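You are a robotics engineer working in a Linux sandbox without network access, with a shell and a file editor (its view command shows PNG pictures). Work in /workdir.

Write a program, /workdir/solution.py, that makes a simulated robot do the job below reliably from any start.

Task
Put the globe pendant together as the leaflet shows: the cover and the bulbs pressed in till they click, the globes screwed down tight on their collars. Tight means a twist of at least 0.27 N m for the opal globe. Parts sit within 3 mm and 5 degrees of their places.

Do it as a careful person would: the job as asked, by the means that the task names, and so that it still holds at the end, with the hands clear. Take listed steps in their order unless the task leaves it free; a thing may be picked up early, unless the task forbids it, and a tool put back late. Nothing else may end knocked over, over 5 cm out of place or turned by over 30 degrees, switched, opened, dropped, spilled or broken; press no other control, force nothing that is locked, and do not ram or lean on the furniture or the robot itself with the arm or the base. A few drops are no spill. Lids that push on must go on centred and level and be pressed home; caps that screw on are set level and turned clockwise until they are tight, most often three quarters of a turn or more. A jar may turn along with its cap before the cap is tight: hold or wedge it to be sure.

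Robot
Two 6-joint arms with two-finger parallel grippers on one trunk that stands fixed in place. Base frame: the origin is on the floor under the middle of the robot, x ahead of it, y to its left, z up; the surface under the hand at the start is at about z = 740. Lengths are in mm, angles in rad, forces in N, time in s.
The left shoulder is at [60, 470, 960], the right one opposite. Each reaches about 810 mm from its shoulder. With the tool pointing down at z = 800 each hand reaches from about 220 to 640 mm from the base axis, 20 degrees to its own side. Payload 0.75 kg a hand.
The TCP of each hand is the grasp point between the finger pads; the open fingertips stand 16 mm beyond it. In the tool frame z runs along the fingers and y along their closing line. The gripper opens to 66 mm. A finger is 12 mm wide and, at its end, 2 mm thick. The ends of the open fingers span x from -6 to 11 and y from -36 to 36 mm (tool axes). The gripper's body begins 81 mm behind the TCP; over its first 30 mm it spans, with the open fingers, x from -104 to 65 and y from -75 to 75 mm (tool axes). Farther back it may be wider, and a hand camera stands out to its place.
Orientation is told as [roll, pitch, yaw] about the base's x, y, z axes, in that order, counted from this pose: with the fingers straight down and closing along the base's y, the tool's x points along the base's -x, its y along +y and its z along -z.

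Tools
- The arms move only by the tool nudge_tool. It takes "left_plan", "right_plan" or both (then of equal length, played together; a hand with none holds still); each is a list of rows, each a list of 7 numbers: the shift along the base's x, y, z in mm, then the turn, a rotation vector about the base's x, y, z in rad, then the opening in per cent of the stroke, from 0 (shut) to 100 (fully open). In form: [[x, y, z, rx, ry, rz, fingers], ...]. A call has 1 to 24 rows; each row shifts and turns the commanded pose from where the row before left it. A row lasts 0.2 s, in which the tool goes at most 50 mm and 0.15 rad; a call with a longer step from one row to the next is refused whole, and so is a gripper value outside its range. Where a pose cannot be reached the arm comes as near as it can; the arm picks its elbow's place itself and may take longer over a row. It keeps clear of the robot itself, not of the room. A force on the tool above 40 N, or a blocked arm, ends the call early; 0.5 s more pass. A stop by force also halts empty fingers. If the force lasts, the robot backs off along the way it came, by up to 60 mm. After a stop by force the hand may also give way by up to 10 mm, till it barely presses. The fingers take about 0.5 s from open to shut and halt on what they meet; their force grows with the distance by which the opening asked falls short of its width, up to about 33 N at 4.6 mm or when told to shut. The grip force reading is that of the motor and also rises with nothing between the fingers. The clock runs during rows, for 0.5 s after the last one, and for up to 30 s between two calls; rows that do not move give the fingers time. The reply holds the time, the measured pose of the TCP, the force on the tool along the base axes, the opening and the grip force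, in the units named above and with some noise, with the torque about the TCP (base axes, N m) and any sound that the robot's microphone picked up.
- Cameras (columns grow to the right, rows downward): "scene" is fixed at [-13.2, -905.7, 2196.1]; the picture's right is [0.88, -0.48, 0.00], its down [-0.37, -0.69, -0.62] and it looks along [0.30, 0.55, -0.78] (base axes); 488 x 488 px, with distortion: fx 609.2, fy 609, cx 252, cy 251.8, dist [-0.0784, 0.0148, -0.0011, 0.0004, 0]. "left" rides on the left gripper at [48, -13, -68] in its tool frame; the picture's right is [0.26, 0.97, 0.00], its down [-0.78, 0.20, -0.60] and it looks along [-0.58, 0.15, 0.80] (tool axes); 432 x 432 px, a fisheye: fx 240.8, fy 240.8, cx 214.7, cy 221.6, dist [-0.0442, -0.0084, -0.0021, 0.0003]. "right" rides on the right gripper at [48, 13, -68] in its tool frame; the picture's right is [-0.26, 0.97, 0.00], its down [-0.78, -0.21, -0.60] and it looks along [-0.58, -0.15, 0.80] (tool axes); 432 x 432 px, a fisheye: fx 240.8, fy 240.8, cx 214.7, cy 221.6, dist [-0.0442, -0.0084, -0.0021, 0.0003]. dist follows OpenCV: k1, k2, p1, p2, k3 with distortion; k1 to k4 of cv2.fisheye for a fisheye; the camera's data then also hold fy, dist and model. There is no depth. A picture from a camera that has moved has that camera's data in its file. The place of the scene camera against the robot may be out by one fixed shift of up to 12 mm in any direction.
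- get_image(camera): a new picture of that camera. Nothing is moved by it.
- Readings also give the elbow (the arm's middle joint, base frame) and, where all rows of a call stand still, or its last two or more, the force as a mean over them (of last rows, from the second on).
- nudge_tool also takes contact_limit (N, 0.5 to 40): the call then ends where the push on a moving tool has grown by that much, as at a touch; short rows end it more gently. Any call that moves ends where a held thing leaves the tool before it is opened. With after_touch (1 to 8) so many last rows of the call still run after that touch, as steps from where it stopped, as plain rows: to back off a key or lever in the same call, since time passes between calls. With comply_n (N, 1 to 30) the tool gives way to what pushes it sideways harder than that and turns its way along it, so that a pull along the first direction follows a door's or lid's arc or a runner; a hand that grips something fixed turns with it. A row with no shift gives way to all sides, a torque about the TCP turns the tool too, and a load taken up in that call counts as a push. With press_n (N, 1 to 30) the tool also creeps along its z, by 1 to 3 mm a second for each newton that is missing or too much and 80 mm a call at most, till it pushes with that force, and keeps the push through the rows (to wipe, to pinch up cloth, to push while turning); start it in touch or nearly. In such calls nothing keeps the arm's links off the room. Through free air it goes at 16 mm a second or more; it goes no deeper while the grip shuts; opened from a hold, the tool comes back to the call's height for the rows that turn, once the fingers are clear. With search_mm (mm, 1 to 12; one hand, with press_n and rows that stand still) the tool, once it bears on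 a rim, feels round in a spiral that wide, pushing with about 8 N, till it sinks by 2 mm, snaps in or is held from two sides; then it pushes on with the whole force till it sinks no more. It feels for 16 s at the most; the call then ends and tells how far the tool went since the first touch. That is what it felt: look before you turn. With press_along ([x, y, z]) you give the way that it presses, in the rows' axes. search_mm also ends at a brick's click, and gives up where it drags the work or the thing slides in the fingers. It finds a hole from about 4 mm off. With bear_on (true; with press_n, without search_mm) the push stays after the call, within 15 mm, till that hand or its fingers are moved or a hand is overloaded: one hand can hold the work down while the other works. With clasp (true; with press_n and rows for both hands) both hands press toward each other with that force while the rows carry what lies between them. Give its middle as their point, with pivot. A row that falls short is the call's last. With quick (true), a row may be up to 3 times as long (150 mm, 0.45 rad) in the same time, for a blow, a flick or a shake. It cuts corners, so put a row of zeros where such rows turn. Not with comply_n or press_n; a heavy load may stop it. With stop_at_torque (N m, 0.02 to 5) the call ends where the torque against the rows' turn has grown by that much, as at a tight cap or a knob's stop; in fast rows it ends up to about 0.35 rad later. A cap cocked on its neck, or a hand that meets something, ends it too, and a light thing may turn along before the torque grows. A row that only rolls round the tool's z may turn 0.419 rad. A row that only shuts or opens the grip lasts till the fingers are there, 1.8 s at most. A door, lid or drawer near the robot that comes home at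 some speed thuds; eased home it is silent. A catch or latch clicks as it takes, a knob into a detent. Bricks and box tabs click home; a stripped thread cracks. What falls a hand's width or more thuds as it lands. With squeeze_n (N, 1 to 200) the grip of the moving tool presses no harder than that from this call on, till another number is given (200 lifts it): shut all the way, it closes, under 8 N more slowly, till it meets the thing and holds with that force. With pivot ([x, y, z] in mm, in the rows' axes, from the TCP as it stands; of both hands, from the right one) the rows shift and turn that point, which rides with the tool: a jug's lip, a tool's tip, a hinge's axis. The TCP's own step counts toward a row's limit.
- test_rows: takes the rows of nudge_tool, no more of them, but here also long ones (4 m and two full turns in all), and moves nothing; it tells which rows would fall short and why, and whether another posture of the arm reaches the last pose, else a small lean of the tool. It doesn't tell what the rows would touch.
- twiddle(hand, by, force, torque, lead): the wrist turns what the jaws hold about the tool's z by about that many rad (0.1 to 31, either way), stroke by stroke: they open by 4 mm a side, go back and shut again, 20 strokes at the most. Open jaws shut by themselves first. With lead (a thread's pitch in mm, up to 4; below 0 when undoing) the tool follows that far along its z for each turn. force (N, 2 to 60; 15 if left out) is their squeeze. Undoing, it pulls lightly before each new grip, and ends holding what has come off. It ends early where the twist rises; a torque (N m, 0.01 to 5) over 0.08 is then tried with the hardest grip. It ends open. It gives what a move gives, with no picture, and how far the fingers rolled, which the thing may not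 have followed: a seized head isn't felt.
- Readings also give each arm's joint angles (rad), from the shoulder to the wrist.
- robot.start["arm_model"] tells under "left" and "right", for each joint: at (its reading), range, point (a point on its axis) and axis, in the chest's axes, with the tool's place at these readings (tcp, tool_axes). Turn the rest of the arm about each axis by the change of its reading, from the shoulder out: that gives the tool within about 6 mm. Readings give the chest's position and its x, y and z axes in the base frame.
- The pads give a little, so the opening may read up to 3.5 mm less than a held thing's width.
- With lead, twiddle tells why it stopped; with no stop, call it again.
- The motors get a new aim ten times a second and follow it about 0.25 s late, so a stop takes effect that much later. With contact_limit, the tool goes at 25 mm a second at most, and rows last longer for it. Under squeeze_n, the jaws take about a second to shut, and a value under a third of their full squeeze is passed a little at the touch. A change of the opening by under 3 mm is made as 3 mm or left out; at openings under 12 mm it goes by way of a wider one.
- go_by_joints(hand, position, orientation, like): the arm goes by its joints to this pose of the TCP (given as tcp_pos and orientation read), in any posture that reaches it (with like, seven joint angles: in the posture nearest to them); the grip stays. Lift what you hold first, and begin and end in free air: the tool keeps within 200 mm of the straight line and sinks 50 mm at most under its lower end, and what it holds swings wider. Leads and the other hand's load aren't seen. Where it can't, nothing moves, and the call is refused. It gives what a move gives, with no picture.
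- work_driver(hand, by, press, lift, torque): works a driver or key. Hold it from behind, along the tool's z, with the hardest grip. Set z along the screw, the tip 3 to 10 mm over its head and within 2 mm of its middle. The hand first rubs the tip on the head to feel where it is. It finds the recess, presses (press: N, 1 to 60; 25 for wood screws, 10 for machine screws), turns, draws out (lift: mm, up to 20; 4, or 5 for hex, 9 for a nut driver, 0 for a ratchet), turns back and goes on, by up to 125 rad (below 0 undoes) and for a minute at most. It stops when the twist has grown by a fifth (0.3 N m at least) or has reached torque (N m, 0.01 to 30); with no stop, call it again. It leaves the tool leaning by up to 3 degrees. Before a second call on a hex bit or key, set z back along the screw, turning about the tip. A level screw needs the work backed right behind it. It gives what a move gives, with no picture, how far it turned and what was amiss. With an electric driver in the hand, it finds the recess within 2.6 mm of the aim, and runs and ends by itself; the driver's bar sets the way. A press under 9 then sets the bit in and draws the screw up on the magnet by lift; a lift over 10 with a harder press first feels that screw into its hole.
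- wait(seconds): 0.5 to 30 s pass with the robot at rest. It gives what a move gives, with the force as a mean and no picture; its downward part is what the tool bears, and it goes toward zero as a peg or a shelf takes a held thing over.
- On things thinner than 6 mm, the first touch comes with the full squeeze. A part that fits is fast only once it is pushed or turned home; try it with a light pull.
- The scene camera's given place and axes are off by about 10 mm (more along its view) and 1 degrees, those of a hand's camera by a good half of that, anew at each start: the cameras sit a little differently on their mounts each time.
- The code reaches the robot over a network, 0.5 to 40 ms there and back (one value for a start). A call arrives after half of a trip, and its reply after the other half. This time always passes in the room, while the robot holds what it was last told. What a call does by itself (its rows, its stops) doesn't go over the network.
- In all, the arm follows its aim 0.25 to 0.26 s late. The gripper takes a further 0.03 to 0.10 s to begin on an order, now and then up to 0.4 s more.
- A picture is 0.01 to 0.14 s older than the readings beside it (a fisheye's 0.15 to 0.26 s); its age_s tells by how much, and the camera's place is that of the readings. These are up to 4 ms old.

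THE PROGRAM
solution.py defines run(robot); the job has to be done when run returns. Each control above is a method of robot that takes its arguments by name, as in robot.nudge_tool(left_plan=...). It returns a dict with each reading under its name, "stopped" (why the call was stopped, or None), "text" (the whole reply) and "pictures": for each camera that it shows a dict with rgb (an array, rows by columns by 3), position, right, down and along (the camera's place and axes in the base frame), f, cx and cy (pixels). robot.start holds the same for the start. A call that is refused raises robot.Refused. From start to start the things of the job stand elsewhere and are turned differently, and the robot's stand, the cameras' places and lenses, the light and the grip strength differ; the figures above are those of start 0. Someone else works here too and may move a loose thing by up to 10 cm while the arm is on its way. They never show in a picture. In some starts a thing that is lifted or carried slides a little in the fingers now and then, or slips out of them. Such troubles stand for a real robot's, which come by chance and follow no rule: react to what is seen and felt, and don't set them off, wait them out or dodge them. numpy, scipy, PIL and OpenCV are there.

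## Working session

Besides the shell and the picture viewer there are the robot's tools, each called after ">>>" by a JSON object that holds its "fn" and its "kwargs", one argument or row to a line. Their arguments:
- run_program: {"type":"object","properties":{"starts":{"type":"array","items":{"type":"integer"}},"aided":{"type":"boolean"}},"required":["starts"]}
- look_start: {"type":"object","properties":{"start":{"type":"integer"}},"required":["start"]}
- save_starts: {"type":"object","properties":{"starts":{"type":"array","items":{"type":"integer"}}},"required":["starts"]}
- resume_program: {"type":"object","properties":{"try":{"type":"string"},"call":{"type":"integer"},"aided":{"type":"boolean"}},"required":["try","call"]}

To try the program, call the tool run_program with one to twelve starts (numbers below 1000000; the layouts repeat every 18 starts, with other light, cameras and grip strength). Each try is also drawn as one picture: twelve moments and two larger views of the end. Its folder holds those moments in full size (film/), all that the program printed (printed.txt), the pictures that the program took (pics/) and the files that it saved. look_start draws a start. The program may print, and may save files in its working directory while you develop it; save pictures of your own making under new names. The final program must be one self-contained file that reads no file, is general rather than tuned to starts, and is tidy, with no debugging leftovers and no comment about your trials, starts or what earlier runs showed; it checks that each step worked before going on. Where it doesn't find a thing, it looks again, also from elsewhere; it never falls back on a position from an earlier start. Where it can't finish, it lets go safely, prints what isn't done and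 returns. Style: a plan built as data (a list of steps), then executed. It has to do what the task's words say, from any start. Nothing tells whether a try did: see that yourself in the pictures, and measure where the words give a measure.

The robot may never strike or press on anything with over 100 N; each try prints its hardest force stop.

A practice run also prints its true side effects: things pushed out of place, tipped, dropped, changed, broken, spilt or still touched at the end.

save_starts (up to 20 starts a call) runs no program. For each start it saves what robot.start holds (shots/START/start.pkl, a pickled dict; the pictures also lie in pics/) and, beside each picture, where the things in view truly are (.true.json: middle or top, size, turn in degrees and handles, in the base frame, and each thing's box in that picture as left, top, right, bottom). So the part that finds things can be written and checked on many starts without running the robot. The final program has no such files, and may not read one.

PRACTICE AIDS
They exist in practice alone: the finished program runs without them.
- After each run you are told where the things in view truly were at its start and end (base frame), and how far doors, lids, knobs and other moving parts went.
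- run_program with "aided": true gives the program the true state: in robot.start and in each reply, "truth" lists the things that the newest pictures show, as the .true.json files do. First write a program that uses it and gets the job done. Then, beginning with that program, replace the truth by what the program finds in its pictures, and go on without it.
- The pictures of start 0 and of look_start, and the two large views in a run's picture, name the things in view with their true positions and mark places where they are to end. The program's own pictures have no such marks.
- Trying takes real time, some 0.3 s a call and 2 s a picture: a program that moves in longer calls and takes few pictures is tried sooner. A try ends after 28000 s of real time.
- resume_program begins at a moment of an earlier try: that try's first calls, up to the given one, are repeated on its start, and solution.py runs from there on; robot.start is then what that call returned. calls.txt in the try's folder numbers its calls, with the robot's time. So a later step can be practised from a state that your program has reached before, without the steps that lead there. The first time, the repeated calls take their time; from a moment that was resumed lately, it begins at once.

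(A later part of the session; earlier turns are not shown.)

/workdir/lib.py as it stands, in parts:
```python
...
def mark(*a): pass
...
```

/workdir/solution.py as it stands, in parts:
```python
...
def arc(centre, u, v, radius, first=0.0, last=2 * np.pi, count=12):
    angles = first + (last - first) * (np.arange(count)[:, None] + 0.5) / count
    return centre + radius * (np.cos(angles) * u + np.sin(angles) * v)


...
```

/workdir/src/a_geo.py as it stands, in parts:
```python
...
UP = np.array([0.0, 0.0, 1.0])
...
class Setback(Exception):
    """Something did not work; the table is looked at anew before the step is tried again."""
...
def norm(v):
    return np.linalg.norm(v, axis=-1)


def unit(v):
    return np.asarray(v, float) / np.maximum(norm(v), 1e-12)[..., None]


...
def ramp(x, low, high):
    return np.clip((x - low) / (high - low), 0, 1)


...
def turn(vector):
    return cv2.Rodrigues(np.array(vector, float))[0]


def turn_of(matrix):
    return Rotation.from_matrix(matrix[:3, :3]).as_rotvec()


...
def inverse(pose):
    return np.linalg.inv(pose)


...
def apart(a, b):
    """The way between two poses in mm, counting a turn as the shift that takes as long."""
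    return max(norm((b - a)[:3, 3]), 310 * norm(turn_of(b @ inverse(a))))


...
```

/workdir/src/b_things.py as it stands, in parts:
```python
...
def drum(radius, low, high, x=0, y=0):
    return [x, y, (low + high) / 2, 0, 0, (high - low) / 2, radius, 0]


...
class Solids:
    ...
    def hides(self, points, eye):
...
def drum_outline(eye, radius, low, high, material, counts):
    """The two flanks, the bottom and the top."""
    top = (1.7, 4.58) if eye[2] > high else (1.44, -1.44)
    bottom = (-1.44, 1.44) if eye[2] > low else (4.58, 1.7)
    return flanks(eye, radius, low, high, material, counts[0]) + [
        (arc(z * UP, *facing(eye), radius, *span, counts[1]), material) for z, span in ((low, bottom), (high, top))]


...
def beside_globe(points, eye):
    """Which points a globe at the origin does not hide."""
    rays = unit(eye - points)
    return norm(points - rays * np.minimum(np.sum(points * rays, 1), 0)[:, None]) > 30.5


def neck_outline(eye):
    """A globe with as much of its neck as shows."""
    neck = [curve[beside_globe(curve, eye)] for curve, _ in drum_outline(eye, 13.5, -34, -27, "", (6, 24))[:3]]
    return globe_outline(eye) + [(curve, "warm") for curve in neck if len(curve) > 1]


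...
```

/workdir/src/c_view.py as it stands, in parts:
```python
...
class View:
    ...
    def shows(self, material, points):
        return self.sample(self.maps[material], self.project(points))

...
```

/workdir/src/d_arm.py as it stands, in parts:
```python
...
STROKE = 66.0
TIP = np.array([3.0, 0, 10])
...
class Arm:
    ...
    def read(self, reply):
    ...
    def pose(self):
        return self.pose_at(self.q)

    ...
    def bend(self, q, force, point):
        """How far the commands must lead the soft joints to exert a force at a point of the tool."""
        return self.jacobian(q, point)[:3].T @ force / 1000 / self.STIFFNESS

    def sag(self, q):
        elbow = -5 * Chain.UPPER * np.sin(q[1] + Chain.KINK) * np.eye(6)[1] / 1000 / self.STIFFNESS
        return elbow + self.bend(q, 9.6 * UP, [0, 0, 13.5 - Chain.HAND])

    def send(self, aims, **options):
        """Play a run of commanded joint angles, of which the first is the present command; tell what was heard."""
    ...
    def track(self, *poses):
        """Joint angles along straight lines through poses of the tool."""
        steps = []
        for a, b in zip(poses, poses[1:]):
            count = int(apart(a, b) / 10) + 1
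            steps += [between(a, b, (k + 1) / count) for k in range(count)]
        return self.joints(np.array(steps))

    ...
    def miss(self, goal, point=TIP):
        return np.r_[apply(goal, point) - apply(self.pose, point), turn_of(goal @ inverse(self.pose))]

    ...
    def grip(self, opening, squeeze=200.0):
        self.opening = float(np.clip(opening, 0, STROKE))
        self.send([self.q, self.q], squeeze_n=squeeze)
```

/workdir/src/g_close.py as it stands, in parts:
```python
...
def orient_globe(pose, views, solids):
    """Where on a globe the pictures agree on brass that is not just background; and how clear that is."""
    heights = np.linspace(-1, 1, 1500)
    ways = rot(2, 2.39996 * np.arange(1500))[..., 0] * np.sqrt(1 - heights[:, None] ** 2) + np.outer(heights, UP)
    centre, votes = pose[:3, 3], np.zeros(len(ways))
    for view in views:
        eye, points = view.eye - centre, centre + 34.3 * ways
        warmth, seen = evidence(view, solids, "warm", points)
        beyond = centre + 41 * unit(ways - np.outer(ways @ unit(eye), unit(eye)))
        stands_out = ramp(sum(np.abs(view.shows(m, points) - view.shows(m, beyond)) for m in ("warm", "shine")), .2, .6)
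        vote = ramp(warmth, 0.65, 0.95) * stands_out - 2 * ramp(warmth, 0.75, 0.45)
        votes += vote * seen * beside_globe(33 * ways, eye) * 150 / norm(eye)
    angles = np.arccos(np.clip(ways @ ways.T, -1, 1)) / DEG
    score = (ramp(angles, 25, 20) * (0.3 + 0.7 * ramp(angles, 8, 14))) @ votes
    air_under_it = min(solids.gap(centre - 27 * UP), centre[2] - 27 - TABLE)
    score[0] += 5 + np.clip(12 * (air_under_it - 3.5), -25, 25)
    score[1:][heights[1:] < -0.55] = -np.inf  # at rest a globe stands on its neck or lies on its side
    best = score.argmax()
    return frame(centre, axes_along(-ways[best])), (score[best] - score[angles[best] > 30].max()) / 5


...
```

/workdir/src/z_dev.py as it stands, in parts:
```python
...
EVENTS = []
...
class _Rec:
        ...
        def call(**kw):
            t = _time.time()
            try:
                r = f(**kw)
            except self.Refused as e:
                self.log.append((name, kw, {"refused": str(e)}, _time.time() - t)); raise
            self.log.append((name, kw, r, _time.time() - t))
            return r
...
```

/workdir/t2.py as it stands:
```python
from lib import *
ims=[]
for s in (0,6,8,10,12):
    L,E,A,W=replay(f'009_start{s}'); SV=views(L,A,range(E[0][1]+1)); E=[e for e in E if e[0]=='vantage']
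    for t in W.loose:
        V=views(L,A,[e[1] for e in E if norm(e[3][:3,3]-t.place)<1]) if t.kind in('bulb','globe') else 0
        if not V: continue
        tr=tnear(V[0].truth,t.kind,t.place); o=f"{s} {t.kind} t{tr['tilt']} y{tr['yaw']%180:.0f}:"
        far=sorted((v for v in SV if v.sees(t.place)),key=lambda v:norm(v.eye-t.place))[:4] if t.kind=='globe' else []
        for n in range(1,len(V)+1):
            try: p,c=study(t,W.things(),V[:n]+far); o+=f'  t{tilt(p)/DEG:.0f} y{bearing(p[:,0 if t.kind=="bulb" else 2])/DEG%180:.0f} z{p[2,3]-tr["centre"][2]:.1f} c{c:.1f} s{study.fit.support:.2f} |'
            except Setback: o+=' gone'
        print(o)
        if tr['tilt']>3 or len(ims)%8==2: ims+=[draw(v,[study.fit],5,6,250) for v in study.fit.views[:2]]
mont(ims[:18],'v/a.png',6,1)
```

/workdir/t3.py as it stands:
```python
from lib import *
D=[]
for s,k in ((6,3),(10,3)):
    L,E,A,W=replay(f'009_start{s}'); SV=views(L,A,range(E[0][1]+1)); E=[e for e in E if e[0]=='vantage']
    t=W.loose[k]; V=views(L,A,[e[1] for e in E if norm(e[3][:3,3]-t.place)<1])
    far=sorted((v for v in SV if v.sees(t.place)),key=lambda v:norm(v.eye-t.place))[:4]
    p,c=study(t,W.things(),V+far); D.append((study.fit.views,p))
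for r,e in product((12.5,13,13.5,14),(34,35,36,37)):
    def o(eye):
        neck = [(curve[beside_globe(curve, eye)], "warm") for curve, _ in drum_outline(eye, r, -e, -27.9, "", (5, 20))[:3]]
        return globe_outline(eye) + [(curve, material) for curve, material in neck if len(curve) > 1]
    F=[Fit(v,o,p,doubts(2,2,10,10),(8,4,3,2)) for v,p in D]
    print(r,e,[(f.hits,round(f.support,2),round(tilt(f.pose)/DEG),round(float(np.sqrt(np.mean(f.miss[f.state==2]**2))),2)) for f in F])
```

```bash
cd /workdir && python3 - <<'E'
p='src/b_things.py'; t=open(p).read()
t=t.replace('drum_outline(eye, 13.5, -34, -27,','drum_outline(eye, 14.7, -35, -26.5,')
open(p,'w').write(t)
p='src/g_close.py'; t=open(p).read()
a=t.index("        beyond = centre"); b=t.index("    angles = np.arccos")
t=t[:a]+'''        across = ways - np.outer(ways @ unit(eye), unit(eye))
        unlike = sum(np.abs(view.shows(m, points) - view.shows(m, centre + 42 * unit(across))) for m in ("warm", "shine"))
        vote = np.where(norm(np.cross(unit(points - view.eye), eye)) < 30, 3 * ramp(warmth, 0.75, 1.15) - 2,
                        (1.5 + 1.5 * ramp(unlike, 0.2, 0.6)) * ramp(warmth, 0.45, 0.85) - 2)
        votes += vote * seen * beside_globe(33 * ways, eye) * 150 / norm(eye)
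'''+t[b:]
t=t.replace("ramp(angles, 25, 20) * (0.3 + 0.7 * ramp(angles, 8, 14))","ramp(angles, 27, 22) * (0.3 + 0.7 * ramp(angles, 10, 16))")
open(p,'w').write(t)
E
python3 t2.py | grep globe | cut -c1-100; sed -i 's/product((12.5,13,13.5,14),(34,35,36,37))/product((14,14.5,15,15.5),(34,35,36))/; s/-27.9/-26.5/' t3.py; python3 t3.py | sed 's/np.float64//g'
```

```text
0 globe t0 y7:  t2 y68 z1.8 c12.6 s0.96 |  t2 y56 z1.7 c16.5 s0.88 |
0 globe t61 y23:  t62 y2 z-0.1 c7.7 s0.95 |  t62 y2 z-0.3 c8.0 s0.93 |
0 globe t0 y43:  t2 y31 z1.8 c4.8 s0.96 |  t1 y1 z1.6 c5.1 s0.96 |
0 globe t78 y173:  t67 y60 z-0.7 c0.4 s0.67 |  t75 y61 z-0.9 c1.7 s0.66 |
6 globe t0 y126:  t1 y8 z3.7 c6.5 s0.91 |  t1 y169 z3.6 c7.5 s0.88 |
6 globe t0 y175:  t1 y58 z1.3 c15.9 s0.89 |  t1 y100 z1.5 c16.8 s0.87 |
6 globe t0 y89:  t1 y27 z1.0 c17.2 s0.91 |  t1 y22 z0.7 c20.5 s0.92 |
6 globe t153 y102:  t153 y43 z-5.2 c27.1 s0.93 |  t153 y43 z-5.3 c38.3 s0.91 |
8 globe t0 y81:  t2 y17 z1.7 c14.4 s0.97 |  t1 y160 z1.8 c22.2 s0.97 |
8 globe t0 y2:  t1 y69 z3.8 c7.7 s0.99 |  t1 y65 z3.7 c4.9 s0.95 |
8 globe t0 y14:  t2 y80 z4.4 c6.7 s0.95 |  t1 y50 z4.3 c20.5 s0.93 |
8 globe t0 y66:  t1 y115 z3.3 c6.8 s0.76 |  t1 y130 z3.2 c6.8 s0.75 |
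10 globe t0 y20:  t1 y116 z1.8 c14.2 s0.91 |  t1 y25 z2.0 c22.3 s0.91 |
10 globe t0 y175:  t1 y126 z1.0 c20.2 s0.87 |  t1 y26 z1.1 c24.2 s0.88 |
10 globe t0 y143:  t1 y12 z1.0 c6.6 s0.85 |  t1 y114 z0.9 c7.2 s0.79 |
10 globe t98 y174:  t98 y92 z-2.7 c20.4 s0.71 |  t98 y93 z-2.2 c29.0 s0.73 |
12 globe t0 y3:  t0 y120 z1.7 c6.4 s1.00 |  t0 y120 z1.7 c6.4 s1.00 |
12 globe t0 y100:  t1 y101 z1.5 c6.6 s0.87 |  t1 y97 z1.7 c13.8 s0.83 |
12 globe t0 y66:  t6 y90 z2.9 c3.1 s0.91 |  t57 y70 z3.0 c0.7 s0.84 |
12 globe t0 y6:  t1 y46 z1.7 c11.5 s1.00 |  t1 y34 z1.9 c14.4 s0.98 |
14 34 [(409, (0.76), 151, 0.32), (306, (0.6), 99, 0.4)]
14 35 [(429, (0.8), 151, 0.27), (320, (0.62), 99, 0.36)]
14 36 [(420, (0.79), 152, 0.33), (315, (0.61), 99, 0.39)]
14.5 34 [(442, (0.83), 152, 0.33), (312, (0.61), 98, 0.34)]
14.5 35 [(449, (0.84), 152, 0.26), (334, (0.65), 98, 0.32)]
14.5 36 [(424, (0.8), 152, 0.32), (336, (0.65), 98, 0.42)]
15 34 [(450, (0.84), 153, 0.28), (330, (0.64), 97, 0.33)]
15 35 [(453, (0.85), 153, 0.23), (339, (0.66), 97, 0.3)]
15 36 [(422, (0.79), 153, 0.31), (323, (0.63), 97, 0.41)]
15.5 34 [(443, (0.83), 153, 0.28), (337, (0.66), 97, 0.35)]
15.5 35 [(445, (0.83), 153, 0.31), (335, (0.65), 97, 0.34)]
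15.5 36 [(413, (0.78), 154, 0.39), (306, (0.6), 97, 0.38)]
```

```bash
cd /workdir && cat > ed.py <<'E'
def sub(p,*pairs):
    p=p if '/' in p else [f for f in __import__('glob').glob(f'/workdir/src/{p}_*.py')][0]
    t=open(p).read()
    for a,b in zip(pairs[::2],pairs[1::2]):
        if isinstance(a,tuple):
            i=t.index(a[0]); j=t.index(a[1],i) if a[1] else len(t); t=t[:i]+b+t[j:]
        else:
            assert a in t,(p,a); t=t.replace(a,b)
    open(p,'w').write(t)
E
python3 - <<'E'
from ed import sub
sub('a','''        """The elbow-up joint angles for poses of the tool; not numbers beyond the arm's length."""''','''        """The elbow-up joint angles for poses of the tool; beyond its reach the arm is stretched toward them."""''',
'''        a, b, span = self.UPPER, self.FORE, norm(d)
        span = np.where((span > 100) & (span < a + b), span, np.nan)
''','''        a, b = self.UPPER, self.FORE
        span = np.clip(norm(d), 100, a + b - 0.3)
''','''def square_to(axis):''','''def swing(start, end):
    """The least turn that takes one direction into another."""
    return turn(unit(np.cross(start, end)) * np.arccos(np.clip(start @ end, -1, 1)))


def square_to(axis):''')
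sub('b','drum_outline(eye, 14.7, -35, -26.5,','drum_outline(eye, 15, -34.6, -26.3,','drum(13, -34, -24)','drum(15, -34, -24)',
'''    def hides(self, points, eye):''','''    def hides(self, points, eye, margin=-0.25):''','hidden |= gap < -0.25','hidden |= gap < margin',
'"globe": [[0, 0, 0, 30], [0, 0, -21, 13]]}','"globe": [[0, 0, 0, 30], *([*point, 5] for point in arc(-29 * UP, *square_to(UP), 11, count=8))]}')
sub('g','np.clip(12 * (air_under_it - 3.5), -25, 25)','np.clip(15 * (air_under_it - 3.3), -60, 60)')
sub('d',('    def send(','    def track('),'''    def nudge(self, rows, **options):
        reply = self.call("nudge_tool", **{self.hand + "_plan": [[*row, 100 * self.opening / STROKE] for row in rows]},
                          **options)
        self.read(reply)
        self.heard += str(reply.get("heard") or "")
        if reply["stopped"]:
            self.lag, self.strain = np.zeros(6), np.zeros(6)
            raise Setback(f"the {self.hand} arm was stopped: {reply['stopped']}")

    def follow(self, path, speed=190.0, force=np.zeros(3), point=TIP):
        """Go through joint angles that lie close together, easing in and out; end with a force on the point."""
        path = np.array([self.q, *path])
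        poses = self.chain.pose(path)
        legs = [max(apart(a, b), 1e-6) for a, b in zip(poses, poses[1:])]
        way = np.r_[0, np.cumsum(np.maximum(legs, 130 * np.abs(np.diff(path, axis=0)).max(1)))]
        strain = self.bend(path[-1], force, point)
        winding = apart(*self.chain.pose(self.q + [self.strain, strain]))
        strides = np.zeros(0)
        while strides.sum() < way[-1] + 0.5 * winding:
            k = np.arange(len(strides) + 1)
            strides = np.minimum(0.2 * speed, np.minimum(10 + 12 * k, 3 + 8 * k[::-1] ** 1.5))
        shares = np.r_[0, np.cumsum(strides)] / strides.sum()
        steps = np.stack([np.interp(shares * way[-1], way, joint) for joint in path.T], 1)
        aims = [self.q + self.sag(self.q) + self.lag * self.play + self.strain]
        for before, step, share in zip(steps, steps[1:], shares[1:]):
            self.lag = np.where(np.abs(step - before) > 0.0004, np.sign(step - before), self.lag)
            aims.append(step + self.sag(step) + self.lag * self.play + (1 - share) * self.strain + share * strain)
        poses = self.chain.pose(np.array(aims))
        rows = [[*(b - a)[:3, 3], *turn_of(b @ inverse(a))] for a, b in zip(poses, poses[1:])]
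        for part in np.array_split(rows, -(-len(rows) // 24)):
            self.nudge(part.tolist())
        self.strain = strain + (path[-1] - self.q) * force.any()

''',
'''            onward = np.sign(self.lag) * [0, 1, 1, 0, 0, 0]''','''            onward = self.lag * [0, 1, 1, 0, 0, 0]''',
('''            before = self.q
''','''            stuck ='''),'''            before, lag, aim = self.q, self.lag, self.q + step + boost * (boost * step > 0)
            self.follow([aim], 60)
            turned_back = (lag * self.lag < 0) & (np.abs(aim - self.q) < 1.5 * self.PLAY + 0.003)
            self.play = np.clip(self.play + 0.2 * turned_back * (aim - self.q) * self.lag,
                                0.5 * self.PLAY, self.PLAY + 0.005)
''',
'''        EVENTS.append(("settle", _, self.miss(goal, point), allowed, self.q, self.play))  # dev''','''        mark("settle", _, self.miss(goal, point), allowed, self.q, self.play)  # dev''',
('    def grip(',None),'''    def grip(self, opening):
        self.opening = float(np.clip(opening, 0, STROKE))
        self.nudge([[0] * 6])

    def feel_about(self, reach):
        """Rub what is held round on a rim till it sinks in."""
        self.nudge([[0] * 6] * 2, press_n=8, search_mm=reach, press_along=[0, 0, -1])
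        self.lag, self.strain = np.zeros(6), self.bend(self.q, -8 * UP, TIP)
''',
'self.opening, self.held, self.way_out = STROKE, None, []','self.opening, self.held, self.way_out, self.heard = STROKE, None, [], ""')
E
grep -h -i -B1 -A3 "search" runs/00[357]_start*/printed.txt | cut -c1-260 | head -30; grep -n "search_mm" exp/*.py | cut -c1-300
```

```text
exp/e2.py:11:        say('seek',a,a.send([a.q]*3,press_n=n,search_mm=3,press_along=[0,0,-1])); snap(a,name,'sought')
```

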